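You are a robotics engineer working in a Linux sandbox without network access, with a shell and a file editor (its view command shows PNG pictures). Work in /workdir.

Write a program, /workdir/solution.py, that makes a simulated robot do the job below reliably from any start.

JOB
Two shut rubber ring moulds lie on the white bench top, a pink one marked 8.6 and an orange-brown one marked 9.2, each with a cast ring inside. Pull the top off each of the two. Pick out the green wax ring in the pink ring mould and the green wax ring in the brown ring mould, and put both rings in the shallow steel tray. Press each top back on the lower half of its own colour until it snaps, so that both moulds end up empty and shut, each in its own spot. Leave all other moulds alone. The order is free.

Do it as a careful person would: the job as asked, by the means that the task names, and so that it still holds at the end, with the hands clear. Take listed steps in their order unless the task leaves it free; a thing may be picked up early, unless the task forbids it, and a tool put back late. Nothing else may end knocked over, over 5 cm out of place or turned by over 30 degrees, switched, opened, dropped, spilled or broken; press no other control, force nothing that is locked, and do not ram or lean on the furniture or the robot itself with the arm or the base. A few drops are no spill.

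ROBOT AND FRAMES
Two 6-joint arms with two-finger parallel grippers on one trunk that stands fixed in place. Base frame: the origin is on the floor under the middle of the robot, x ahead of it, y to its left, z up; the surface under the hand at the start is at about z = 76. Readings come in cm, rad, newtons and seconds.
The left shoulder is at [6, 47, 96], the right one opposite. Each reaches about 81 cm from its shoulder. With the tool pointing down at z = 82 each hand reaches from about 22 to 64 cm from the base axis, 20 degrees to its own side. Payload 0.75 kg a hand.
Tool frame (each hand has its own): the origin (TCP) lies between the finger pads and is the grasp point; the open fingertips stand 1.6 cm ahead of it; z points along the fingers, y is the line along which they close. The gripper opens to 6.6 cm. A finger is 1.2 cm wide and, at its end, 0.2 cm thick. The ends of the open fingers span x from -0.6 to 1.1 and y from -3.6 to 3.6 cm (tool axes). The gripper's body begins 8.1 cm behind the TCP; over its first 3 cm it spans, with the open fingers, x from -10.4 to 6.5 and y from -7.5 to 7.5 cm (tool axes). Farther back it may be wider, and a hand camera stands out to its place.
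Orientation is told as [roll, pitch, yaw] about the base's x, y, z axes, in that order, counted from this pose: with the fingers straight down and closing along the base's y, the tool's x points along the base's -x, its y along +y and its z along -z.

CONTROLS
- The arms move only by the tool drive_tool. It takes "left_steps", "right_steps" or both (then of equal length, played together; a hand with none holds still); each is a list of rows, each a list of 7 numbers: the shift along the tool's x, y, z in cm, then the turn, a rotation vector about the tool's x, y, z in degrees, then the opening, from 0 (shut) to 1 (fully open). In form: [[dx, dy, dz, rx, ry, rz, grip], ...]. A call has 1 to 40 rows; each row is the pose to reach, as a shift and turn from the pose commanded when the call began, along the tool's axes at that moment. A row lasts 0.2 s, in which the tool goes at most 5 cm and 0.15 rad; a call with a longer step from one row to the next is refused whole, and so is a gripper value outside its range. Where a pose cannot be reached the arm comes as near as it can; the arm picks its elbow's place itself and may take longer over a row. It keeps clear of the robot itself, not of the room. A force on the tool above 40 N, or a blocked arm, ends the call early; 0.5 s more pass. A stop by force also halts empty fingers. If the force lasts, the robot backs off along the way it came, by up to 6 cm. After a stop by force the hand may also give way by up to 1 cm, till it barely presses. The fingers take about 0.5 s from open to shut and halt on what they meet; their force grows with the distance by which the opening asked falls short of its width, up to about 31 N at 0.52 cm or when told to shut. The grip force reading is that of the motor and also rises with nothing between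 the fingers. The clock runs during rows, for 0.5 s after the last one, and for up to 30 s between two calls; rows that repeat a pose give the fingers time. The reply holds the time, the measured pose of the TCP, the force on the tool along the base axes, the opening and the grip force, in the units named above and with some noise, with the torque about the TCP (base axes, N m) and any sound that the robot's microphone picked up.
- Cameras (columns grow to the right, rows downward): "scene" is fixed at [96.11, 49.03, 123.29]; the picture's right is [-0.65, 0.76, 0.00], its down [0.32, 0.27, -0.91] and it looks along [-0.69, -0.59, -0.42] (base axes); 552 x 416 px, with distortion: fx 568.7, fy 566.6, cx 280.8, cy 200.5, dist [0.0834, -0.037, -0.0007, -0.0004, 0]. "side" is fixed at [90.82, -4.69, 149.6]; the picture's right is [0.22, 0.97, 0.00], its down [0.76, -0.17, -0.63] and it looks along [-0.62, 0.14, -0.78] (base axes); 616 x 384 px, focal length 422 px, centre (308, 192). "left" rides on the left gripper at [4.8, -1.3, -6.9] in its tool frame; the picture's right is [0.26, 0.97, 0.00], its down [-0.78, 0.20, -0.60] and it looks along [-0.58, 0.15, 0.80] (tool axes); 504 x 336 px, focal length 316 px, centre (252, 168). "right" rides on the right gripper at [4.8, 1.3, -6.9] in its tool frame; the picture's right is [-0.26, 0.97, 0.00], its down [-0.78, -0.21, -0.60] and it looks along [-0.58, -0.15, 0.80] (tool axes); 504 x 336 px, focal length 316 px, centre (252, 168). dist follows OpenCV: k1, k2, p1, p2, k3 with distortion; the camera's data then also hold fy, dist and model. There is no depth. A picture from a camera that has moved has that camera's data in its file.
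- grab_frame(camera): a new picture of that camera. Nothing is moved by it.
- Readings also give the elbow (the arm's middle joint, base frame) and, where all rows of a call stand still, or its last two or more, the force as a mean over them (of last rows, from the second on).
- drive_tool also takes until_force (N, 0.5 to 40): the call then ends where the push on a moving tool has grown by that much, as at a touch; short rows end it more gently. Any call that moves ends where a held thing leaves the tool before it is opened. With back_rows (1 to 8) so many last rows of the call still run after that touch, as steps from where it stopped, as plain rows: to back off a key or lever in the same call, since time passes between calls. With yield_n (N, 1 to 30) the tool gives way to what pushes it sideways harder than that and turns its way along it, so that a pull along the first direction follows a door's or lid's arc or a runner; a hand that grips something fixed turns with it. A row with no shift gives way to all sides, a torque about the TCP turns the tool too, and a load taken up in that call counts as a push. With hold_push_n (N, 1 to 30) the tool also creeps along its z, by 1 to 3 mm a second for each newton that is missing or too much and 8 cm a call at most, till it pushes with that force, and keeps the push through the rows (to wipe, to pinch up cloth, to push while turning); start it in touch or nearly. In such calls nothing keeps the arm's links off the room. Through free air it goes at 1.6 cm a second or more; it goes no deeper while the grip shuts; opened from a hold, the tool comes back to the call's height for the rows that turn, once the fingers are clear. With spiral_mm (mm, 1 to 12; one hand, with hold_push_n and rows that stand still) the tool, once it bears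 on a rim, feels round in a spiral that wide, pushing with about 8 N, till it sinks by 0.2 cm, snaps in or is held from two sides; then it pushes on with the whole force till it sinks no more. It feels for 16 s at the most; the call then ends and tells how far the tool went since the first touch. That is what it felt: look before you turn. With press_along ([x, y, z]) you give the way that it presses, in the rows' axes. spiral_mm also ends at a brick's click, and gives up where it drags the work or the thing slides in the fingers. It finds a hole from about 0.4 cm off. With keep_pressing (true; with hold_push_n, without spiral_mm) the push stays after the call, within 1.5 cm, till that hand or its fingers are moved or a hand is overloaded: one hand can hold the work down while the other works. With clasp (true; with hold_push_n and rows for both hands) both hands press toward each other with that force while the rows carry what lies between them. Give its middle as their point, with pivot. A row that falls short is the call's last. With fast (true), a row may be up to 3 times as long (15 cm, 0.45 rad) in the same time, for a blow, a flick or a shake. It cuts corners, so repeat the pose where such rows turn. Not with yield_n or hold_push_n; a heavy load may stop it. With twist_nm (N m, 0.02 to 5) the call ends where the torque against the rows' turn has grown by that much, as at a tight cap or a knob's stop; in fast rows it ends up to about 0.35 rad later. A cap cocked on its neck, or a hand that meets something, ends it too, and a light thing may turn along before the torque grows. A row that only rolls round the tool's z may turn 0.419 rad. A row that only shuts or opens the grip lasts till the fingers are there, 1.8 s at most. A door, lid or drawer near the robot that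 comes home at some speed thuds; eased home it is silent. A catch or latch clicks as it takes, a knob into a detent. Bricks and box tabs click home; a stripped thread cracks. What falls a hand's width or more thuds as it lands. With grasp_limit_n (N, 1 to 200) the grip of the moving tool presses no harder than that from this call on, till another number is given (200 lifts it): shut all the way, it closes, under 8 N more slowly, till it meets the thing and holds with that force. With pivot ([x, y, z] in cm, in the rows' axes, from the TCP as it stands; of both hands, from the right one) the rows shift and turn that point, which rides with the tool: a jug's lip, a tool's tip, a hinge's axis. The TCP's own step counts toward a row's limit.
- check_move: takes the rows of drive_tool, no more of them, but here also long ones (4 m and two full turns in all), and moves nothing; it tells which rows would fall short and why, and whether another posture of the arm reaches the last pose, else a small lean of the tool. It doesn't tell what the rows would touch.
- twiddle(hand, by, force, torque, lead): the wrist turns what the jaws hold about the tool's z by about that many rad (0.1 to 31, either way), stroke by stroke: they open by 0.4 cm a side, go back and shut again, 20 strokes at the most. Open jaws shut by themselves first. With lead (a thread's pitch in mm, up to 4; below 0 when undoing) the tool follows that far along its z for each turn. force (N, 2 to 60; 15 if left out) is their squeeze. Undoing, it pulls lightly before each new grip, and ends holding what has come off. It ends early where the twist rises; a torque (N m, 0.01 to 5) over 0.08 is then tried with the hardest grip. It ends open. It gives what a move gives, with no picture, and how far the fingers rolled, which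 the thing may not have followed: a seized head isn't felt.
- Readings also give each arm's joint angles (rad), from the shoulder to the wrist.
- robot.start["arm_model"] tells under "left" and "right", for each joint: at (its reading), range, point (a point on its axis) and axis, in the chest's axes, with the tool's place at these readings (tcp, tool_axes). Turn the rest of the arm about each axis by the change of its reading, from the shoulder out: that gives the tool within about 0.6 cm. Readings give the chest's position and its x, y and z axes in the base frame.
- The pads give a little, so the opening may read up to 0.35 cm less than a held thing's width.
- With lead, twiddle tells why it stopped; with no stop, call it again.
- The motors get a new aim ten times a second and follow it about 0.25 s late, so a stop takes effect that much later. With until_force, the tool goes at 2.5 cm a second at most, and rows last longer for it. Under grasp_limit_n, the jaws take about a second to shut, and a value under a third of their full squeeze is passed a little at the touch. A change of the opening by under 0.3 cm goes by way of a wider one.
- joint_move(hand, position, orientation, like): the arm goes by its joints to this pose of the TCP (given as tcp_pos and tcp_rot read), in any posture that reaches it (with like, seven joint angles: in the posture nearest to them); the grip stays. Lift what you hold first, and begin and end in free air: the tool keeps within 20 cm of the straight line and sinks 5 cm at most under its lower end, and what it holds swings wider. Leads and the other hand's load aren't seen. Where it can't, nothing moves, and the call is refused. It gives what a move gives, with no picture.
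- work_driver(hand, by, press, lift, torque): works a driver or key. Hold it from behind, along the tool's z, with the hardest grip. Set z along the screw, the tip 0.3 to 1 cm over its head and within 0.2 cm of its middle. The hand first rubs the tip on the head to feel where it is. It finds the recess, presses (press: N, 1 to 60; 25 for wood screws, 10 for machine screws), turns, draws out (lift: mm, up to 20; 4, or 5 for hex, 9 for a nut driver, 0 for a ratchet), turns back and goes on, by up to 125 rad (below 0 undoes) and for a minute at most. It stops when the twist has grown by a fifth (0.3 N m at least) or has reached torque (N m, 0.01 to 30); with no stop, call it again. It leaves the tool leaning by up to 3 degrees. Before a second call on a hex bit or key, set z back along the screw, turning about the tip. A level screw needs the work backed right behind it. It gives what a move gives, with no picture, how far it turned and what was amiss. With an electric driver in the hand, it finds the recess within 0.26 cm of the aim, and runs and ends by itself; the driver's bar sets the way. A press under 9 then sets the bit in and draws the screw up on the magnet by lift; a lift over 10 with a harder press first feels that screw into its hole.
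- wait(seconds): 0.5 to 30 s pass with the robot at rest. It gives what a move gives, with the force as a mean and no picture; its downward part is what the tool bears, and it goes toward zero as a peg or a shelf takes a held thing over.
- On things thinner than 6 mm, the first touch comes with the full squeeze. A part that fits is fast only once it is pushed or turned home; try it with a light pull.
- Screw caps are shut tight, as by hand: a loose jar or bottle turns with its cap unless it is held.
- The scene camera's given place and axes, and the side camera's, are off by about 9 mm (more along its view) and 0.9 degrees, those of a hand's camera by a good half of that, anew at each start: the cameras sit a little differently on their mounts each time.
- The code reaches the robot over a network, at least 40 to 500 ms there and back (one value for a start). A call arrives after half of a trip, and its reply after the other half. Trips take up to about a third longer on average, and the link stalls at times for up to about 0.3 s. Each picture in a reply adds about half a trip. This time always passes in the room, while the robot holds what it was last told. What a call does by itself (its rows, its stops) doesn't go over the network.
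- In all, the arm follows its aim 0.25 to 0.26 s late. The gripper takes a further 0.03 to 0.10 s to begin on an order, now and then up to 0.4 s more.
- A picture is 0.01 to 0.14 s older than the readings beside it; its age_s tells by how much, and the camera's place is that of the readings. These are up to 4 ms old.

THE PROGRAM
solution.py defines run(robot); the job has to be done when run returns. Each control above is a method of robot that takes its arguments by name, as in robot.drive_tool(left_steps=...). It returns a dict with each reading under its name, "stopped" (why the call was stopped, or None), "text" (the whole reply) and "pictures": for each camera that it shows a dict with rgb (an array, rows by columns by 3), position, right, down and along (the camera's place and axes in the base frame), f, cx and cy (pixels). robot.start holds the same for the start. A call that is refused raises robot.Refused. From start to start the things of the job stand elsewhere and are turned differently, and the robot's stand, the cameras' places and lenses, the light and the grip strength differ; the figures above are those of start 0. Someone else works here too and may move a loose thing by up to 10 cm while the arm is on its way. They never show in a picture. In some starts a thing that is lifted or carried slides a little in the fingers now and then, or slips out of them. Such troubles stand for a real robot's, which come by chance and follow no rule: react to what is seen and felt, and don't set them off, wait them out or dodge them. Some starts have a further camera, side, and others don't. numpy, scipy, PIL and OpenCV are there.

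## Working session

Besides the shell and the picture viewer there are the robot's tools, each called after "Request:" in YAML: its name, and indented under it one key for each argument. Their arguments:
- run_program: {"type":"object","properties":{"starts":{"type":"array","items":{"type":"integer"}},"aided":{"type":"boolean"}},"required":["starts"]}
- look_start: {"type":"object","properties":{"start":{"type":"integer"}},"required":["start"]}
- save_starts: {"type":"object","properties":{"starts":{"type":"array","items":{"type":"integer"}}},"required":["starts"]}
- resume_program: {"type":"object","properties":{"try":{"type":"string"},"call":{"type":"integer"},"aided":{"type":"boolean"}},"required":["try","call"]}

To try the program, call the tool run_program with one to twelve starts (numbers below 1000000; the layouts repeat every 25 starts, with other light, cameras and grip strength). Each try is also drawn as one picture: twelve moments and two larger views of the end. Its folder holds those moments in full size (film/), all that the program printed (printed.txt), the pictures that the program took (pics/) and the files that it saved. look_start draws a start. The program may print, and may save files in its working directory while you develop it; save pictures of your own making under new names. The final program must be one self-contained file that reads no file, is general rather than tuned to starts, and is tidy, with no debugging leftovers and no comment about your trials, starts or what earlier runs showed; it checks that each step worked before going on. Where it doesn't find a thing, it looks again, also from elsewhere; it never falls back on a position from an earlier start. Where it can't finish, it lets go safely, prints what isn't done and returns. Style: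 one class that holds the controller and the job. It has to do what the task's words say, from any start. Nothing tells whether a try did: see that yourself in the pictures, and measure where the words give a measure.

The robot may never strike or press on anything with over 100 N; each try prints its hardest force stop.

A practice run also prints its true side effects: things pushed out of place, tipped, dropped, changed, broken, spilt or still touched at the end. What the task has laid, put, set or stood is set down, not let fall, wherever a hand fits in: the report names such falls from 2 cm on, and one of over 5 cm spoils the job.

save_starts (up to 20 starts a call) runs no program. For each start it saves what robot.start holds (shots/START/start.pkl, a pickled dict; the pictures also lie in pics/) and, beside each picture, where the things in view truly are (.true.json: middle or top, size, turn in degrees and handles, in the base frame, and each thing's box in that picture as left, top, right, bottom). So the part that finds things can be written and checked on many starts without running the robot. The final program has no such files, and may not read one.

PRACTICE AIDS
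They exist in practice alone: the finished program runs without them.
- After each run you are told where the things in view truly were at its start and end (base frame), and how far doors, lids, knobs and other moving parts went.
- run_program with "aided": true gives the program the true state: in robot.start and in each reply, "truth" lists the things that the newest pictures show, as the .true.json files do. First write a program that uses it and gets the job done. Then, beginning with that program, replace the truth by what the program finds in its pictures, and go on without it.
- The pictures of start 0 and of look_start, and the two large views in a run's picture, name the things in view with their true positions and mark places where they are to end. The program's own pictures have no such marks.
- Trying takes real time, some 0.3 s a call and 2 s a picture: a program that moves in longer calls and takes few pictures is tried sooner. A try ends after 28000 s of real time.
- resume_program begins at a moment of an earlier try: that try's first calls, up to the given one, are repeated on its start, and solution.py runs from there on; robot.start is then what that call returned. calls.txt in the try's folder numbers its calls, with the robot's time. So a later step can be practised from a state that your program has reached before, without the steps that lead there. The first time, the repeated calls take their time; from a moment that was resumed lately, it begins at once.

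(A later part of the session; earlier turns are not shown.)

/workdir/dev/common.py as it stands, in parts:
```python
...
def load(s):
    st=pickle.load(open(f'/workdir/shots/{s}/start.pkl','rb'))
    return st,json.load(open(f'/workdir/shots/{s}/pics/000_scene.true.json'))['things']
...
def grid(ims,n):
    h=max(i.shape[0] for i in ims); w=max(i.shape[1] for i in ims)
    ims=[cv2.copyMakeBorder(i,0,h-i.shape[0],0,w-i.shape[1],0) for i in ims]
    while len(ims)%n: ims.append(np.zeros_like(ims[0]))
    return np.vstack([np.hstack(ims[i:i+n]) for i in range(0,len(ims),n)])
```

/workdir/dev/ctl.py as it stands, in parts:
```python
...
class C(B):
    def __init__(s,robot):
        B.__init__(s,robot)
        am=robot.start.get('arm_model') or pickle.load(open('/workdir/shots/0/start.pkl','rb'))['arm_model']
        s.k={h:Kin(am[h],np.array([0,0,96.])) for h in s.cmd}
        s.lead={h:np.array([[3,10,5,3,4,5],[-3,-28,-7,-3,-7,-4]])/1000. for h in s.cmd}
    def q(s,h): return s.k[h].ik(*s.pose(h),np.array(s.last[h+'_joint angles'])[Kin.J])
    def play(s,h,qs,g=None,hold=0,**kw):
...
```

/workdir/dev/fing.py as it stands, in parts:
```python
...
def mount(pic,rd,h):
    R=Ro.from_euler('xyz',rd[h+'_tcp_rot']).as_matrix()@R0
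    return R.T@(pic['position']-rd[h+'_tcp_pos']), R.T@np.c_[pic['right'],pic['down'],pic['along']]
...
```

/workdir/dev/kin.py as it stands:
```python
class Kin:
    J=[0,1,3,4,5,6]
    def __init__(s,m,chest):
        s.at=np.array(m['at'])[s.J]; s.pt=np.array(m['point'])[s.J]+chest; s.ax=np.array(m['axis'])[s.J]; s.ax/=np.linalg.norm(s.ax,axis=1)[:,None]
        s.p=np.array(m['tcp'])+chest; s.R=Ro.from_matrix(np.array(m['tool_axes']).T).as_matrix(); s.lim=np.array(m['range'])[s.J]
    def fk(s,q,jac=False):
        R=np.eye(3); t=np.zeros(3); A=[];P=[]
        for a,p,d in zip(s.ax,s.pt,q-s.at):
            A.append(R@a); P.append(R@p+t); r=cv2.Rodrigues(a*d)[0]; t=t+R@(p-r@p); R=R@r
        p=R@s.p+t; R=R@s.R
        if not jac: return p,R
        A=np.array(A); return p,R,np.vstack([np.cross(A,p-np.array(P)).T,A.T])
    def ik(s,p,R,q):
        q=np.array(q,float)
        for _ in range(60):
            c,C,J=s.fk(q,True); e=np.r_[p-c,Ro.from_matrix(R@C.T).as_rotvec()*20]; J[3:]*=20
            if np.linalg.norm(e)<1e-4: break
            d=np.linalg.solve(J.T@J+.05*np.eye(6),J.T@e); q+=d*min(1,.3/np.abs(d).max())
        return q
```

View /workdir/view/s.png

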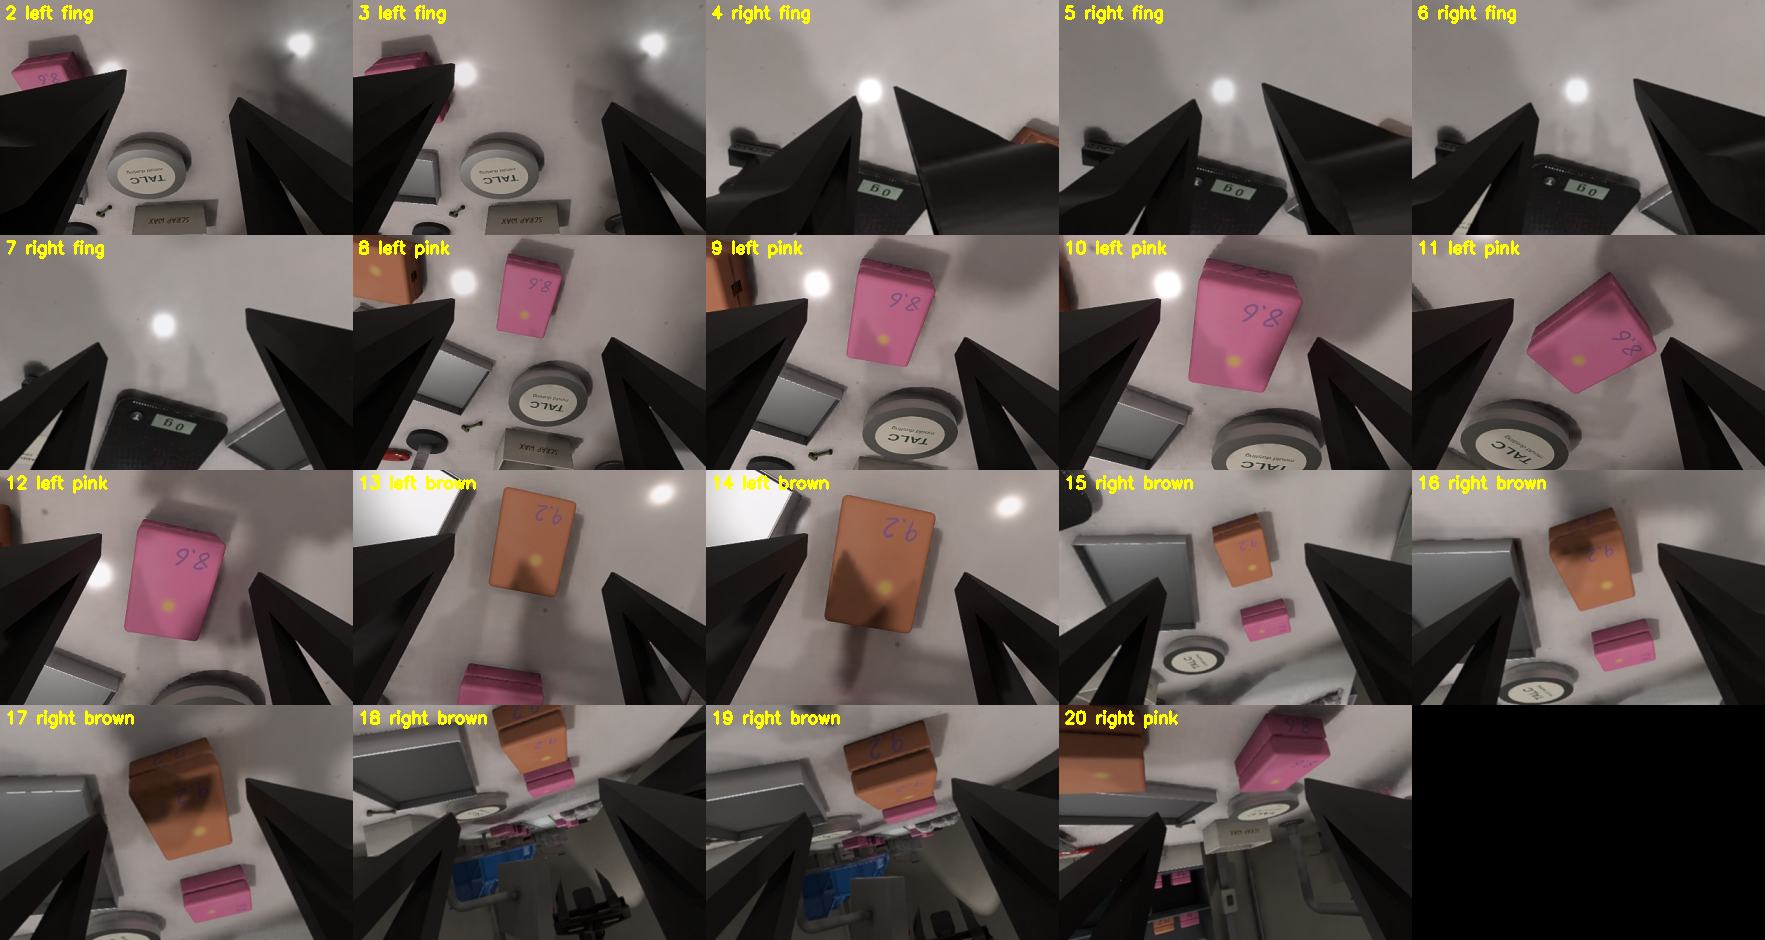

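```bash
cd /workdir/dev; mkdir -p src; cat > src/a_head.py <<'E'
"""Empty two rubber ring moulds into the steel tray and shut them again.

Lengths are in cm and poses are 4x4 matrices in the base frame. A mould part's frame lies in the middle of its
underside, with x along its length. A hand's frame is the tool frame, moved to the middle of the fingertips.
"""
import itertools

import cv2
import numpy as np
from scipy.ndimage import gaussian_filter1d, map_coordinates
from scipy.optimize import least_squares
from scipy.spatial.transform import Rotation

HANDS = ("left", "right")
JOINTS = [0, 1, 3, 4, 5, 6]
FULL_OPENING = 6.6
FINGERTIPS = np.array([0.25, 0.0, 1.6])
BENCH = 76.0
MOULD_LENGTH, MOULD_WIDTH, EDGE_RADIUS = 6.8, 5.0, 0.2
HEIGHT = {"whole": 3.3, "lower": 1.77, "top": 1.55}
TRAY_LENGTH, TRAY_WIDTH, TRAY_RIM, TRAY_FLOOR = 16.0, 11.0, 1.6, 0.3


# ---------------------------------------------------------------- geometry

def pose(position=(0, 0, 0), rotation=None):
    result = np.eye(4)
    result[:3, 3] = position
    if rotation is not None:
        result[:3, :3] = rotation
    return result


def spin(vector):
    return cv2.Rodrigues(np.asarray(vector, float))[0]


def spin_of(rotation):
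    return Rotation.from_matrix(rotation).as_rotvec()


def flat(x, y, z, heading):
    """A level pose; heading in degrees."""
    return pose((x, y, z), spin((0, 0, np.radians(heading))))


def heading_of(frame):
    return np.degrees(np.arctan2(frame[1, 0], frame[0, 0]))


def tilt_of(frame):
    return np.degrees(np.arccos(np.clip(frame[2, 2], -1, 1)))


def shifted(frame, offset):
    return pose(offset) @ frame


def apply(frame, points):
    return np.asarray(points, float) @ frame[:3, :3].T + frame[:3, 3]


def between(first, second, share):
    turn = spin_of(first[:3, :3].T @ second[:3, :3])
    return pose(first[:3, 3] + share * (second[:3, 3] - first[:3, 3]), first[:3, :3] @ spin(share * turn))


def gap(first, second):
    """Distance (cm) and angle (rad) between two poses."""
    return np.linalg.norm(first[:3, 3] - second[:3, 3]), np.linalg.norm(spin_of(first[:3, :3].T @ second[:3, :3]))


def grasp(position, heading, lean):
    """Fingers that point down, then lean toward the heading. The hand camera looks along the heading."""
    return pose(position, spin((0, 0, np.radians(heading))) @ spin((0, np.pi - np.radians(lean), 0)))


def read_pose(reply, hand):
    rotation = Rotation.from_euler("xyz", reply[hand + "_tcp_rot"]).as_matrix() @ np.diag([-1.0, 1.0, -1.0])
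    return pose(reply[hand + "_tcp_pos"], rotation)


def camera_pose(picture):
    axes = np.column_stack([picture["right"], picture["down"], picture["along"]])
    return pose(picture["position"], Rotation.from_matrix(axes).as_matrix())

E
cat > src/b_vision.py <<'E'

# ---------------------------------------------------------------- pictures

def make_view(picture, frame=None):
    """A picture with its lens, its camera's pose and a mask of the pixels that the fingers hide."""
    lens = np.array([[picture["f"], 0, picture["cx"] - 0.5],
                     [0, picture.get("fy", picture["f"]), picture["cy"] - 0.5], [0, 0, 1]])
    rgb = np.ascontiguousarray(picture["rgb"], np.uint8)
    if picture.get("dist") is not None:
        rgb = cv2.undistort(rgb, lens, np.asarray(picture["dist"], float))
    return {"rgb": rgb.astype(np.float32), "lens": lens, "hidden": np.zeros(rgb.shape[:2], bool),
            "pose": camera_pose(picture) if frame is None else frame}


def project(view, points):
    local = apply(np.linalg.inv(view["pose"]), points) @ view["lens"].T
    return local[..., :2] / np.maximum(local[..., 2:], 0.05)


def rays(view, pixels):
    pixels = np.asarray(pixels, float)
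    result = np.concatenate([pixels, np.ones_like(pixels[..., :1])], -1) @ np.linalg.inv(view["lens"]).T
    return result / np.linalg.norm(result, axis=-1, keepdims=True) @ view["pose"][:3, :3].T


def on_level(view, pixels, height):
    direction, origin = rays(view, pixels), view["pose"][:3, 3]
    return origin + direction * (height - origin[2]) / np.minimum(direction[..., 2:], -1e-3)


def sample(image, pixels):
    if image.ndim == 3:
        return np.stack([sample(image[..., k], pixels) for k in range(image.shape[2])], -1)
    return map_coordinates(image.astype(np.float32), [pixels[..., 1], pixels[..., 0]], order=1, mode="nearest")


def visible(view, pixels, margin=3):
    rows, columns = view["hidden"].shape
    inside = (pixels.min(-1) >= margin) & (pixels[..., 0] < columns - margin - 1) & (pixels[..., 1] < rows - margin - 1)
    return inside & (sample(view["hidden"], pixels) == 0)


def steepest(image, pixels, normals, reach):
    """Where a grey image rises most, or a colour image changes most, along each normal, and by how much a pixel."""
    steps = np.arange(-reach, reach + 0.01, 0.25)
    profiles = sample(image, pixels[:, None] + steps[:, None] * normals[:, None])
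    slope = 4 * gaussian_filter1d(profiles, 3, axis=1, order=1, mode="nearest")
    if slope.ndim == 3:
        slope = np.linalg.norm(slope, axis=2)
    peak = np.clip(slope.argmax(1), 1, len(steps) - 2)
    before, at, after = (slope[np.arange(len(peak)), peak + k] for k in (-1, 0, 1))
    offset = steps[peak] + np.clip(0.125 * (before - after) / np.minimum(before - 2 * at + after, -1e-6), -0.25, 0.25)
    return pixels + offset[:, None] * normals, at


def finger_edges(opening):
    """Points on the three outline edges of each finger, the edges' directions and a point inside (tool frame)."""
    points, directions, inner = [], [], []
    for side in (-1, 1):
        y = side * opening / 2
        for start, direction, shares in (
                ((0.745, y + side * 0.182, 1.6), (0.205, side * 0.437, -1), np.linspace(0.2, 2.6, 14)),
                ((0.745, y, 1.6), (-0.985, 0, 0), np.linspace(0.15, 0.85, 10)),
                ((-0.24, y, 1.6), (-0.355, side * 0.098, -1), np.linspace(0.2, 3.0, 14))):
            points += [np.add(start, share * np.array(direction)) for share in shares]
            directions += [direction] * len(shares)
            inner += [(0.25, y + side * 0.2, 0.3)] * len(shares)
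    return np.array(points), np.array(directions), np.array(inner)


def finger_mask(view, tool, opening):
    mask = np.zeros(view["hidden"].shape, np.uint8)
    for side in (-1, 1):
        corners = [(x, side * (opening / 2 + y), 1.6 - back) for back in (0, 6.5)
                   for x in (0.745 + 0.205 * back, -0.24 - 0.355 * back) for y in (0.098 * back, 0.182 + 0.437 * back)]
        cv2.fillConvexPoly(mask, cv2.convexHull(np.round(project(view, apply(tool, corners))).astype(np.int32)), 1)
    return cv2.dilate(mask, np.ones((9, 9), np.uint8)) > 0


def fit_mount(picture, mount, opening):
    """The hand camera's true pose in the tool frame, from the fingers' outline, and the share of it that fits."""
    view = make_view(picture, mount)
    grey = view["rgb"].max(2)
    points, directions, inner = finger_edges(opening)

    def moved(change):
        return dict(view, pose=mount @ pose(change[:3], spin(change[3:])))

    def outline(change):
        pixels = project(moved(change), points)
        normals = (project(moved(change), points + 0.01 * directions) - pixels)[:, ::-1] * (1, -1)
        normals *= np.sign(((pixels - project(moved(change), inner)) * normals).sum(1))[:, None]
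        return pixels, normals / np.linalg.norm(normals, axis=1, keepdims=True)

    across = np.arange(-1.5, 1.51, 0.12)
    shifts = np.array(list(itertools.product(across, across, np.arange(-2.4, 2.41, 0.3))))
    normals = outline(np.zeros(6))[1]
    pixels = project(view, points - (shifts @ mount[:3, :3].T)[:, None])
    clipped = np.clip(grey, 30, 110)
    contrast = (sample(clipped, pixels + 5 * normals) - sample(clipped, pixels - 5 * normals)).mean(1)
    change = np.r_[shifts[contrast.argmax()], 0, 0, 0]
    for reach in (8, 4, 3):
        pixels, normals = outline(change)
        edge, strength = steepest(grey, pixels, normals, reach)

        def misfit(trial):
            off = ((project(moved(trial), points) - edge) * normals).sum(1)
            return np.r_[off[strength > 12] / 0.4, trial[:3] / 0.7, trial[3:] / 0.006]

        result = least_squares(misfit, change, loss="soft_l1")
        change = result.x
    return moved(change)["pose"], np.sum(np.abs(result.fun[:-6]) < 1.5) / len(points)


def rubber_mask(view, colour):
    red, green, blue = np.moveaxis(cv2.GaussianBlur(view["rgb"], (0, 0), 0.8) / view.get("white", 1.0), 2, 0)
    tint = (blue - green) / np.maximum(red - green, 1)
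    vivid = (red - green > 0.15 * (red + green)) & (red - green > 12)
    return vivid & ((tint > 0.15) & (tint < 1.3) if colour == "pink" else (tint < -0.15) & (tint > -1.2))


def blobs(mask, least):
    """The connected parts of a mask, holes filled, that have at least so many pixels."""
    mask = cv2.morphologyEx(mask.astype(np.uint8), cv2.MORPH_OPEN, np.ones((3, 3), np.uint8))
    contours = cv2.findContours(mask, cv2.RETR_EXTERNAL, cv2.CHAIN_APPROX_NONE)[0]
    return [cv2.drawContours(np.zeros_like(mask), [contour], 0, 1, -1) > 0
            for contour in contours if cv2.contourArea(contour) >= least]


def outline_rays(view, blob):
    """Rays through a blob's outline, without the stretches where a finger or the picture's border cuts it off."""
    contours = cv2.findContours(blob.astype(np.uint8), cv2.RETR_EXTERNAL, cv2.CHAIN_APPROX_NONE)[0]
    pixels = np.concatenate(contours)[:, 0].astype(float)
    pixels = pixels[::max(1, len(pixels) // 200)]
    down, right = np.gradient(cv2.GaussianBlur(blob.astype(np.float32), (0, 0), 2.5))
    normals = -sample(np.dstack([right, down]), pixels)
    normals /= np.maximum(np.linalg.norm(normals, axis=1, keepdims=True), 1e-6)
    pixels = steepest(view["rgb"], pixels + 0.5 * normals, normals, 3)[0]
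    light = view["rgb"].max(2)
    free = sample(light, pixels + 3 * normals) > np.minimum(0.55 * sample(light, pixels - 3 * normals), 55)
    return rays(view, pixels[free & visible(view, pixels)])


def miss_distance(origin, directions, frame, height):
    """By how many cm each ray passes outside a mould part's outline (negative: inside)."""
    eye = apply(np.linalg.inv(frame), origin) - (0, 0, height / 2)
    normals = np.cross((directions @ frame[:3, :3])[:, None], np.eye(3))
    normals /= np.maximum(np.linalg.norm(normals, axis=2, keepdims=True), 1e-9)
    half = np.array([MOULD_LENGTH, MOULD_WIDTH, height]) / 2 - EDGE_RADIUS
    return (np.abs(normals @ eye) - np.abs(normals) @ half).max(1) - EDGE_RADIUS


def fit_part(view, directions, guess, height, lift=1.0, tilt=3.0, scales=(6.0, 1.5, 0.5)):
    """Fit a part's pose to outline rays; it may rise by about lift (cm) and tip by about tilt (degrees).

    Returns the pose and each ray's misfit in pixels."""
    origin = view["pose"][:3, 3]
    per_cm = view["lens"][0, 0] / np.linalg.norm(apply(guess, (0, 0, height / 2)) - origin)
    freedom = np.array([8, 8, lift, np.radians(tilt), np.radians(tilt), 2])

    def moved(change):
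        return pose(guess[:3, 3] + change[:3], spin(change[3:]) @ guess[:3, :3])

    def misfit(change, scale):
        off = per_cm * miss_distance(origin, directions, moved(change), height) / scale
        return np.r_[0.5 * np.sign(off) * np.sqrt(np.log1p(off ** 2)), change / freedom]

    change = np.zeros(6)
    for scale in scales:
        change = least_squares(misfit, change, args=(scale,), x_scale=(1, 1, 1, 0.2, 0.2, 0.2), max_nfev=25,
                               ftol=1e-5).x
    return moved(change), per_cm * miss_distance(origin, directions, moved(change), height)

E
cat > lib.py <<'E'
import pickle,glob,json,sys
from common import grid,load
for f in sorted(glob.glob('/workdir/dev/src/*.py')): exec(open(f).read())
np.set_printoptions(precision=2,suppress=True,linewidth=170)
def shots(r): return pickle.load(open(glob.glob(f'/workdir/runs/{r}')[0]+'/shots.pkl','rb'))
def draw(im,view,frame,h,col=(0,255,0),L=6.8,W=5.0):
    P=apply(frame,[[a*L/2,b*W/2,z] for z in(0,h) for a,b in((1,1),(1,-1),(-1,-1),(-1,1))]); u=np.clip(np.round(project(view,P)),-5000,5000).astype(int)
    for i in range(4):
        for a,b in((i,(i+1)%4),(4+i,4+(i+1)%4),(i,i+4)): cv2.line(im,tuple(map(int,u[a])),tuple(map(int,u[b])),col,1)
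E
cat > t1.py <<'E'
from lib import *
import lib,time
D=[];ims=[]
for st in(0,9,13):
    S=shots(f'008_start{st}'); mt={}
    for i in(3,7):
        s=S[i];h=s['cam']; m0=np.linalg.inv(read_pose(s['read'],h))@camera_pose(s['pic']); mt[h],q=fit_mount(s['pic'],m0,s['read'][h+'_opening']); print(st,h,q,mt[h][:3,3])
    M=sorted([t for t in load(st)[1] if t['name']=='ring mould' and t['centre'][0]<50],key=lambda t:t['centre'][1])
    for s in S[8:]:
        h=s['cam']; T=read_pose(s['read'],h); v=make_view(s['pic'],T@mt[h]); v['hidden']=finger_mask(v,T,6.6)
        t=M[s['tag']=='pink']; G=flat(*t['centre'][:2],76,t['yaw']+90)
        b=max(blobs(rubber_mask(v,s['tag']),100),key=np.sum); d=outline_rays(v,b); t0=time.time()
        F,r=fit_part(v,d,G,3.3,1.5,5)
        Tt=G@np.linalg.inv(F)@T
        print(h,s['tag'],T[:3,3],'dp',Tt[:3,3]-T[:3,3],'dR',np.degrees(spin_of(Tt[:3,:3]@T[:3,:3].T)),'tool',np.degrees(spin_of(T[:3,:3].T@Tt[:3,:3])),len(r),'%.2f %.2f %.2fs'%(np.median(abs(r)),np.mean(abs(r)<1),time.time()-t0))
        D.append((s['tag'],v,d,F))
        if st==9:
            im=s['pic']['rgb'][:,:,::-1].copy(); im[v['hidden']]+=np.uint8([50,0,0])
            for u,e in zip(project(v,v['pose'][:3,3]+d*10),r): cv2.circle(im,(round(u[0]),round(u[1])),1,(0,255,0) if abs(e)<.6 else (0,0,255) if e>0 else (255,0,0),-1)
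            ims.append(im)
cv2.imwrite('../view/a.png',grid([ims[i] for i in(0,2,3,6,9,11)],3))
pickle.dump(D,open('D.pkl','wb'))
E
python3 t1.py
```

```text
0 left 0.9210526315789473 [ 3.84 -1.37 -5.88]
0 right 0.9078947368421053 [ 4.94  1.74 -7.79]
left pink [35.96 14.21 92.02] dp [-0.19  0.18  0.2 ] dR [-2.85  2.72  5.51] tool [ 2.84  2.76 -5.49] 338 0.10 0.97 0.02s
left pink [37.1  13.86 86.08] dp [-0.2   0.13  0.17] dR [-2.4   2.33  5.94] tool [ 2.38  2.36 -5.93] 227 0.12 0.88 0.03s
left pink [38.08 14.12 82.54] dp [-0.27  0.14  0.13] dR [-2.21  1.46  6.26] tool [ 2.22  1.45 -6.26] 293 0.08 0.98 0.02s
left pink [38.27 12.   84.03] dp [-0.16 -0.08  0.16] dR [-1.54  2.23  6.28] tool [-0.28  2.7  -6.28] 247 0.14 0.97 0.06s
left pink [38.02 13.9  84.09] dp [-0.23 -0.05  0.3 ] dR [-1.32  1.27  5.91] tool [ 2.79  1.29 -5.37] 259 0.14 0.86 0.02s
left brown [39.99  2.1  86.93] dp [ 0.44 -0.09  0.59] dR [-0.55  4.12  5.75] tool [-1.3   0.53 -6.96] 213 0.16 0.93 0.02s
left brown [40.09  1.04 82.81] dp [0.39 0.27 0.5 ] dR [-2.28  2.48  5.91] tool [ 0.53  2.29 -6.38] 182 0.12 0.95 0.02s
right brown [40.24 -7.65 91.71] dp [-0.38 -0.07  0.91] dR [2.52 0.11 4.07] tool [-0.88 -2.58 -3.94] 332 0.16 0.87 0.02s
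right brown [39.86 -4.12 84.95] dp [-0.03 -0.21  0.61] dR [3.35 1.17 3.95] tool [-1.83 -3.35 -3.69] 237 0.16 0.77 0.03s
right brown [39.95 -2.45 82.53] dp [-0.02 -0.15  0.64] dR [2.85 1.36 3.92] tool [-2.02 -2.84 -3.64] 289 0.17 0.79 0.03s
right brown [40.09 -9.76 85.12] dp [ 1.   -2.46 -1.74] dR [13.08 -4.05 -0.18] tool [  3.02 -13.07  -2.75] 272 0.65 0.59 0.04s
right brown [40.11 -7.03 81.06] dp [ 1.11 -0.74  0.88] dR [ 0.76 -3.81 -0.2 ] tool [ 2.84 -0.78 -2.55] 216 0.38 0.69 0.03s
right pink [31.92  7.85 85.09] dp [ 0.25 -1.01 -0.06] dR [-2.08  1.24  2.09] tool [-0.75  2.21 -2.18] 319 0.13 0.93 0.02s
9 left 1.0 [ 5.22 -2.02 -7.8 ]
9 right 0.8947368421052632 [ 3.98  0.86 -6.87]
left pink [36.    8.81 91.93] dp [0.52 0.16 0.29] dR [-0.06  1.34 -0.74] tool [0.06 1.34 0.74] 319 0.15 0.97 0.02s
left pink [37.26  8.6  86.35] dp [-0.18  0.03  0.04] dR [ 0.15 -1.51 -0.79] tool [-0.14 -1.51  0.8 ] 205 0.13 0.90 0.02s
left pink [37.93  9.06 82.69] dp [ 0.05 -0.05  0.19] dR [ 0.45  0.58 -0.93] tool [-0.45  0.59  0.93] 248 0.15 0.96 0.02s
left pink [37.92  7.18 83.92] dp [-0.07 -0.19  0.08] dR [ 0.77 -1.2  -0.79] tool [ 0.18 -1.42  0.79] 201 0.10 0.94 0.02s
left pink [38.04  8.98 84.1 ] dp [-0.24 -0.02  0.03] dR [ 1.35 -2.02 -0.48] tool [-1.43 -2.01  0.1 ] 230 0.17 0.93 0.02s
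left brown [39.99 -2.96 86.85] dp [ 0.23 -0.29  0.08] dR [ 1.4   1.69 -0.53] tool [-1.75 -1.4  -0.23] 210 0.17 0.98 0.03s
left brown [39.77 -3.89 82.71] dp [-0.17 -0.05  0.  ] dR [-0.73 -0.74 -0.69] tool [0.34 0.73 0.96] 261 0.14 0.97 0.02s
right brown [ 40.12 -12.97  91.15] dp [-0.2   1.46  1.1 ] dR [-6.44 -1.44  1.03] tool [ 1.23  6.43 -1.3 ] 362 0.29 0.82 0.04s
right brown [40.13 -9.12 85.13] dp [-0.08  0.12  0.06] dR [ 0.04 -0.85  1.42] tool [ 0.59 -0.04 -1.55] 261 0.14 0.78 0.02s
right brown [39.86 -7.54 82.58] dp [-0.12  0.21  0.1 ] dR [-0.15 -0.96  1.47] tool [ 0.69  0.16 -1.61] 182 0.14 0.86 0.02s
right brown [ 40.01 -14.8   85.34] dp [-0.56 -0.97 -1.41] dR [ 4.62 -1.46  0.56] tool [ 0.63 -4.62 -1.43] 177 0.82 0.53 0.05s
right brown [ 39.64 -11.69  80.91] dp [-0.4   0.05 -0.18] dR [-1.43 -1.06  1.65] tool [-0.42  1.43 -1.91] 227 0.18 0.84 0.02s
right pink [36.02 -6.86 89.19] dp [-0.26  0.17  0.24] dR [-0.51 -1.12  2.05] tool [-0.63 -0.2  -2.29] 161 0.12 0.99 0.02s
13 left 0.9473684210526315 [ 4.81 -1.41 -6.43]
13 right 0.9605263157894737 [ 5.31  1.6  -6.79]
left pink [36.01 14.02 91.82] dp [ 0.15 -0.34  0.2 ] dR [-0.74 -0.25 -3.23] tool [ 0.74 -0.28  3.23] 347 0.14 0.98 0.02s
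left pink [37.12 13.8  86.19] dp [-0.24 -0.4  -0.02] dR [-0.41 -2.27 -3.18] tool [ 0.44 -2.27  3.18] 225 0.15 0.94 0.02s
left pink [38.09 14.09 82.62] dp [-0.18 -0.44  0.01] dR [-0.19 -1.79 -3.26] tool [ 0.22 -1.78  3.27] 282 0.15 0.94 0.03s
left pink [37.99 12.03 83.81] dp [-0.13 -0.58  0.04] dR [ 0.12 -1.74 -3.03] tool [ 1.01 -1.41  3.03] 222 0.13 0.98 0.02s
left pink [38.05 14.07 84.  ] dp [-0.22 -0.32 -0.12] dR [ 0.06 -2.27 -2.74] tool [-0.76 -2.26  2.64] 257 0.17 0.96 0.02s
left brown [40.28  2.06 86.79] dp [ 0.18 -0.51  0.11] dR [ 0.07  0.18 -2.38] tool [-1.15 -0.05  2.1 ] 231 0.22 0.98 0.02s
left brown [40.11  1.05 83.09] dp [-0.22 -0.37  0.08] dR [-1.23 -1.76 -2.48] tool [0.41 1.24 3.01] 295 0.25 0.95 0.03s
right brown [40.07 -8.01 91.18] dp [-0.04 -0.8   0.8 ] dR [-0.36  3.75 -1.75] tool [-3.38  0.38  2.39] 320 0.15 0.83 0.02s
right brown [39.91 -4.13 84.91] dp [ 0.25 -0.85  0.47] dR [ 0.38  3.99 -1.73] tool [-3.63 -0.38  2.4 ] 235 0.15 0.78 0.03s
right brown [40.1  -2.51 82.42] dp [ 0.32 -0.9   0.47] dR [-0.02  4.62 -1.53] tool [-4.29  0.03  2.3 ] 285 0.17 0.80 0.02s
right brown [40.06 -9.82 85.2 ] dp [ 0.72 -1.35 -0.03] dR [ 7.93  3.28 -1.4 ] tool [-1.27 -7.94  3.31] 312 0.50 0.56 0.07s
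right brown [39.96 -6.87 81.04] dp [ 0.91 -0.29  1.01] dR [ 2.62  3.15 -1.61] tool [-1.06 -2.65  3.35] 254 0.19 0.74 0.02s
right pink [31.81  7.87 84.91] dp [ 1.72 -1.7  -0.04] dR [-0.49  2.65 -4.22] tool [2.13 2.46 3.81] 361 0.11 0.95 0.02s
```

View /workdir/view/a.png

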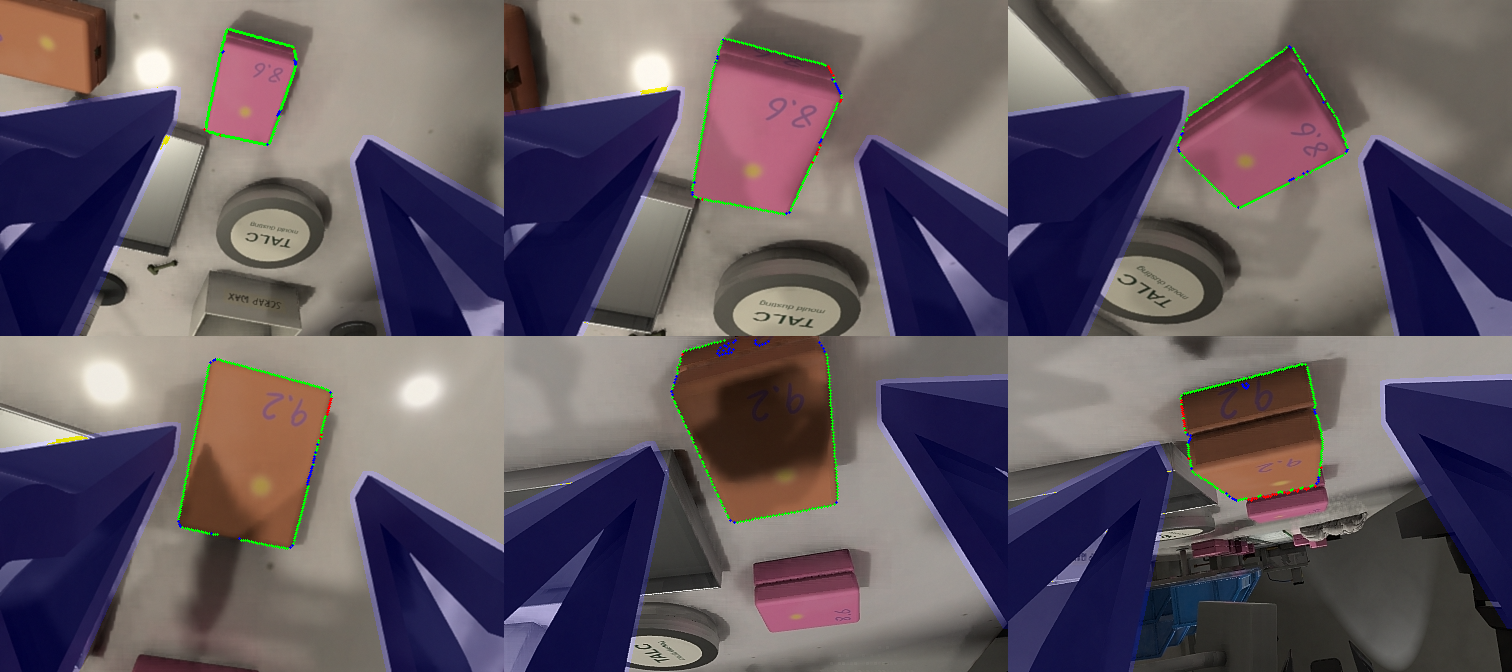

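```bash
cd /workdir/dev; cat > t2.py <<'E'
from lib import *
exec(open('kin.py').read().replace('Ro.','Rotation.'))
from scipy.optimize._numdiff import approx_derivative
D=pickle.load(open('D.pkl','rb'))
def miss(origin,directions,frame,L,W,H,r):
    eye = apply(np.linalg.inv(frame), origin) - (0, 0, H / 2)
    normals = np.cross((directions @ frame[:3, :3])[:, None], np.eye(3)); normals /= np.linalg.norm(normals, axis=2, keepdims=True)
    return (np.abs(normals @ eye) - np.abs(normals) @ (np.array([L,W,H])/2-r)).max(1) - r
out={}
for col in('pink','brown'):
    idx=[i for i,d in enumerate(D) if d[0]==col and i%13 not in(10,11)]; E=[D[i] for i in idx]
    def f(z):
        o=[]
        for i,(c,v,d,F) in enumerate(E):
            x=z[4+6*i:10+6*i]; G=pose(F[:3,3]+x[:3],spin(x[3:])@F[:3,:3]); pc=316/np.linalg.norm(F[:3,3]+[0,0,2]-v['pose'][:3,3])
            o.append(pc*miss(v['pose'][:3,3],d,G,z[0],5,z[1],z[2])-z[3])
        return np.r_[np.concatenate(o),z[3]*100]
    sp=[]
    for i,e in enumerate(E):
        r=np.zeros((len(e[2]),4+6*len(E)),bool); r[:,:4]=1; r[:,4+6*i:10+6*i]=1; sp.append(r)
    sp=np.vstack(sp+[np.eye(4+6*len(E),dtype=bool)[3:4]])
    r=least_squares(f,np.r_[6.8,3.3,.2,0,np.zeros(6*len(E))],jac=lambda z:approx_derivative(f,z,sparsity=sp,method='2-point').toarray(),loss='cauchy',f_scale=.4,max_nfev=60)
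    print(col,np.round(r.x[:4],3).tolist(),np.median(abs(r.fun)))
    for k,i in enumerate(idx):
        x=r.x[4+6*k:10+6*k]; F=D[i][3]; out[i]=pose(F[:3,3]+x[:3],spin(x[3:])@F[:3,:3])
for n,st in enumerate((0,9,13)):
    S=shots(f'008_start{st}')[8:]; am=load(st)[0]['arm_model']
    M=sorted([t for t in load(st)[1] if t['name']=='ring mould' and t['centre'][0]<50],key=lambda t:t['centre'][1])
    for h in HANDS:
        k=Kin(am[h],np.array([0,0,96.])); A=[];b=[]
        for i,s in enumerate(S):
            if s['cam']!=h or 13*n+i not in out: continue
            t=M[s['tag']=='pink']; G=flat(*t['centre'][:2],76,t['yaw']+90); T=read_pose(s['read'],h); Tt=G@np.linalg.inv(out[13*n+i])@T
            e=np.r_[Tt[:3,3]-T[:3,3],np.degrees(spin_of(Tt[:3,:3]@T[:3,:3].T))]
            J=k.fk(np.array(s['read'][h+'_joint angles'])[k.J],True)[2]; J[:3]/=57.3; A.append(J); b.append(e)
        w=np.tile([10,10,10,2,2,4],len(A)); x=np.linalg.lstsq(np.vstack(A)*w[:,None],np.concatenate(b)*w,rcond=None)[0]
        print(st,h,'offsets',x)
        for J,e in zip(A,b): print('    ',e,'res',e-J@x)
E
python3 t2.py
```

```text
pink [6.818, 3.344, 0.246, -0.0] 0.12180979996536037
brown [6.857, 3.361, 0.37, -0.001] 0.14608089240272065
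0 left offsets [-1.1  -0.7   0.81  3.12 -0.44  3.44]
     [ 0.    0.17  0.27 -2.79  3.44  5.53] res [ 0.28  0.12  0.13 -0.56  1.52 -0.05]
     [-0.04  0.14  0.26 -2.32  3.36  5.91] res [ 0.17  0.04  0.08 -0.19  1.58 -0.09]
     [-0.29  0.15  0.14 -2.42  1.28  6.22] res [-0.14  0.04 -0.06 -0.35 -0.38 -0.  ]
     [-0.16 -0.06  0.17 -1.62  2.19  6.28] res [-0.   -0.17 -0.03  0.5   0.4   0.27]
     [-0.19 -0.03  0.33 -1.51  1.54  5.92] res [-0.09  0.07 -0.04 -0.11 -0.05  0.06]
     [ 0.25  0.07  0.55 -1.62  2.96  5.8 ] res [-0.04 -0.12  0.02  0.52 -0.34  0.19]
     [ 0.24  0.29  0.5  -2.41  0.62  5.84] res [-0.2   0.05 -0.06 -0.41 -2.71 -0.  ]
0 right offsets [-1.23 -1.43  1.75  4.   -1.22 -6.74]
     [-0.36  0.05  0.81  2.42  0.19  4.06] res [-0.11  0.11  0.27 -0.78 -0.69 -0.15]
     [-0.01 -0.19  0.48  3.78  1.27  4.02] res [ 0.09 -0.11 -0.14  0.7   0.19  0.14]
     [-0.01 -0.13  0.53  3.32  1.39  4.01] res [ 0.04 -0.06 -0.12  0.29  0.26  0.18]
     [ 0.23 -0.99 -0.08 -2.07  1.03  2.05] res [-0.06  0.01 -0.    0.36  0.12 -0.18]
9 left offsets [ 0.32 -0.09 -0.1  -0.85  0.06 -0.08]
     [ 0.62  0.15  0.33 -0.03  1.71 -0.72] res [ 0.59  0.17  0.2  -0.44  2.44 -0.1 ]
     [-0.22  0.04  0.04  0.04 -1.79 -0.83] res [-0.25  0.08 -0.09 -0.36 -1.1  -0.1 ]
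     [ 0.03 -0.05  0.21  0.4   0.43 -0.98] res [ 0.01  0.01  0.08  0.01  1.09 -0.19]
     [-0.06 -0.21  0.1   0.95 -1.1  -0.74] res [-0.08 -0.16 -0.03  0.56 -0.41 -0.01]
     [-0.24 -0.    0.06  1.16 -2.01 -0.5 ] res [-0.26 -0.   -0.01  0.71 -1.35  0.2 ]
     [ 0.02 -0.24  0.08  1.05  0.13 -0.5 ] res [ 0.11 -0.18  0.    0.65  0.87  0.17]
     [-0.23  0.01 -0.03 -1.48 -1.61 -0.73] res [-0.1   0.09 -0.1  -1.86 -0.89  0.02]
9 right offsets [ 1.05 -0.11 -0.39 -1.39 -0.33  0.24]
     [-0.2   1.98  1.25 -8.26 -1.44  1.07] res [-0.09  1.47  1.   -7.83  0.02 -0.18]
     [-0.08  0.13 -0.05  0.43 -0.9   1.43] res [ 0.09 -0.45 -0.31  0.74  0.54  0.06]
     [-0.11  0.23  0.02  0.19 -0.76  1.46] res [ 0.09 -0.36 -0.23  0.45  0.68  0.04]
     [-0.38  0.23  0.3  -0.68 -1.26  1.71] res [ 0.1  -0.49 -0.08 -0.6  -0.03  0.08]
13 left offsets [ 0.99 -0.47  0.67 -1.27 -1.62 -1.61]
     [ 0.17 -0.35  0.22 -0.71 -0.16 -3.23] res [ 0.26  0.07  0.19 -0.46  1.66 -0.2 ]
     [-0.3  -0.39 -0.03 -0.46 -2.61 -3.22] res [-0.18  0.06 -0.09 -0.2  -0.82 -0.02]
     [-0.22 -0.44  0.01 -0.19 -2.22 -3.29] res [-0.09  0.03 -0.07  0.07 -0.47 -0.01]
     [-0.14 -0.57  0.06  0.1  -1.79 -3.05] res [ 0.   -0.09 -0.02  0.39  0.    0.15]
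     [-0.21 -0.32 -0.09 -0.02 -2.16 -2.75] res [-0.11  0.06 -0.01  0.37 -0.27  0.09]
     [-0.21 -0.51  0.12  0.14 -2.55 -2.37] res [ 0.1  -0.08  0.03  0.13  0.04  0.04]
     [-0.33 -0.47  0.07 -0.08 -3.   -2.4 ] res [ 0.01 -0.07 -0.01 -0.18 -0.33 -0.03]
13 right offsets [-1.89 -0.33 -0.17  3.54  2.32 -1.17]
     [-0.03 -0.67  0.71 -0.46  3.81 -1.78] res [-0.03  0.11  0.27 -1.58  0.26 -0.37]
     [ 0.29 -0.82  0.32  0.92  4.22 -1.58] res [ 0.12  0.   -0.13  0.03  0.66  0.11]
     [ 0.32 -0.85  0.37  0.39  4.63 -1.48] res [ 0.08 -0.   -0.08 -0.41  1.06  0.27]
     [ 1.71 -1.69 -0.05 -0.45  2.49 -4.25] res [-0.08 -0.11  0.05  0.44  0.83  0.31]
```

```bash
cd /workdir/dev; cat > t3.py <<'E'
from lib import *
exec(open('kin.py').read().replace('Ro.','Rotation.'))
from scipy.optimize._numdiff import approx_derivative
D=pickle.load(open('D.pkl','rb'))
V=[]
for n,st in enumerate((0,9,13)):
    S=shots(f'008_start{st}')[8:]; am=load(st)[0]['arm_model']
    M=sorted([t for t in load(st)[1] if t['name']=='ring mould' and t['centre'][0]<50],key=lambda t:t['centre'][1])
    for i,s in enumerate(S):
        if i in(10,): continue
        h=s['cam']; k=Kin(am[h],np.array([0,0,96.])); T=read_pose(s['read'],h); q=k.ik(T[:3,3],T[:3,:3],np.array(s['read'][h+'_joint angles'])[k.J])
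        t=M[s['tag']=='pink']; c,v,d,F=D[13*n+i]
        V.append(dict(g=2*n+(h=='right'),k=k,q=q,mt=np.linalg.inv(T)@v['pose'],d=d@v['pose'][:3,:3],G=flat(*t['centre'][:2],76,t['yaw']+90),c=int(c=='brown')))
def miss(C,d,sh,full=False):
    L,W,H,rt,rb,rv=sh
    eye=C[:3,3]-(0,0,H/2); d=d@C[:3,:3].T
    n=np.cross(d[:,None],np.eye(3)); n/=np.linalg.norm(n,axis=2,keepdims=True); n*=np.sign(n@eye)[...,None]
    r=np.where(n[...,2]>0,rt,rb); r[:,2]=rv
    s=n@eye-np.abs(n)@(np.array([L,W,H])/2)+r*(np.abs(n).sum(2)-1)
    if full:
        k=s.argmax(1); nn=n[np.arange(len(k)),k]; P=np.sign(nn)*np.array([L,W,H])/2; o=[]
        for kk,p,dd in zip(k,P,d):
            m=np.arange(3)!=kk; t=(p-eye)[m]@dd[m]/(dd[m]@dd[m]); o.append((eye+t*dd)[kk])
        return s.max(1),k,np.sign(nn).astype(int),np.array(o)
    return s.max(1)*316/np.linalg.norm(eye)
N=12+6*12
def cam(z,i):
    v=V[i]; x=z[12+12*v['g']:24+12*v['g']]
    return np.linalg.inv(v['G'])@pose(*v['k'].fk(v['q']+x[:6]+z[N+6*i:N+6*i+6]))@v['mt']@pose((0,0,10))@pose(x[6:9],spin(x[9:]))@pose((0,0,-10))
sg=np.radians([.1,.1,.1,.3,.3,.3])
def f(z,sc):
    o=[miss(cam(z,i),v['d'],z[6*v['c']:6*v['c']+6])/sc for i,v in enumerate(V)]; o=np.concatenate(o)
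    return np.r_[.3*np.sign(o)*np.sqrt(np.log1p(o*o)),(z[:12]-z0[:12])/.15,z[12:N]/np.tile([.05]*6+[.04,.04,.06,.004,.004,.003],6),z[N:]/np.tile(sg,len(V))]
z0=np.r_[[6.8,5,3.3,.2,.2,.2]*2,np.zeros(72+6*len(V))]; sp=[]
for i,v in enumerate(V):
    r=np.zeros((len(v['d']),len(z0)),bool); r[:,6*v['c']:6*v['c']+6]=1; r[:,12+12*v['g']:24+12*v['g']]=1; r[:,N+6*i:N+6*i+6]=1; sp.append(r)
sp=np.vstack(sp+[np.eye(len(z0),dtype=bool)]); z=z0.copy()
for sc in(30,8,2,.5):
  for it in range(12):
    J=approx_derivative(f,z,sparsity=sp,method='2-point',args=(sc,)); z=z-.6*np.linalg.solve((J.T@J).toarray(),J.T@f(z,sc))
print(np.round(z[:12],3).reshape(2,6).tolist()); print(z[12:N].reshape(6,12)*([57.3]*6+[1]*3+[57.3]*3)); print('nuis',np.degrees(z[N:].reshape(-1,6)).std(0))
im=np.full((900,1600,3),255,np.uint8); keys={}
for i,v in enumerate(V):
    s,k,sn,t=miss(cam(z,i),v['d'],z[6*v['c']:6*v['c']+6],True)
    for a,b,c,d in zip(s,k,sn,t):
        key=(int(b),)+tuple(map(int,c)); j=keys.setdefault(key,len(keys)); x0=200+400*(j%2)+800*v['c']; y0=75+150*(j//2)
        cv2.line(im,(x0-170,y0),(x0+170,y0),(0,0,0)); cv2.putText(im,str(key),(x0-170,y0-55),0,.5,(0,0,0))
        if abs(a)<.15: cv2.circle(im,(int(x0+d*50),int(y0-a*500)),1,tuple(map(int,np.random.RandomState(i).randint(0,220,3))),-1)
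cv2.imwrite('../view/a.png',im)
E
time python3 t3.py
```

```text
[[6.748, 4.951, 3.325, 0.241, 0.271, 0.254], [6.758, 4.938, 3.365, 0.294, 0.379, 0.28]]
[[-1.01 -0.7   1.19  3.02 -0.99  3.52  0.02 -0.01  0.01  0.05 -0.05 -0.02]
 [-1.18 -0.91  1.01  3.96 -0.73 -6.58 -0.   -0.01 -0.01  0.07  0.02 -0.02]
 [ 0.48 -0.03  0.11 -1.2  -0.27  0.2   0.01 -0.01 -0.    0.04 -0.   -0.  ]
 [ 0.74  0.1  -0.16 -1.21 -0.42 -0.19  0.   -0.01 -0.   -0.01  0.03  0.01]
 [ 0.93 -0.21  0.52 -1.25 -1.58 -1.62  0.01 -0.02 -0.   -0.01 -0.04 -0.01]
 [-1.75  0.15 -0.77  3.18  2.78 -0.4  -0.01  0.    0.    0.19  0.2   0.08]]
nuis [0.02 0.02 0.02 0.06 0.09 0.06]
real	0m19.430s
user	0m18.172s
sys	0m0.350s
```

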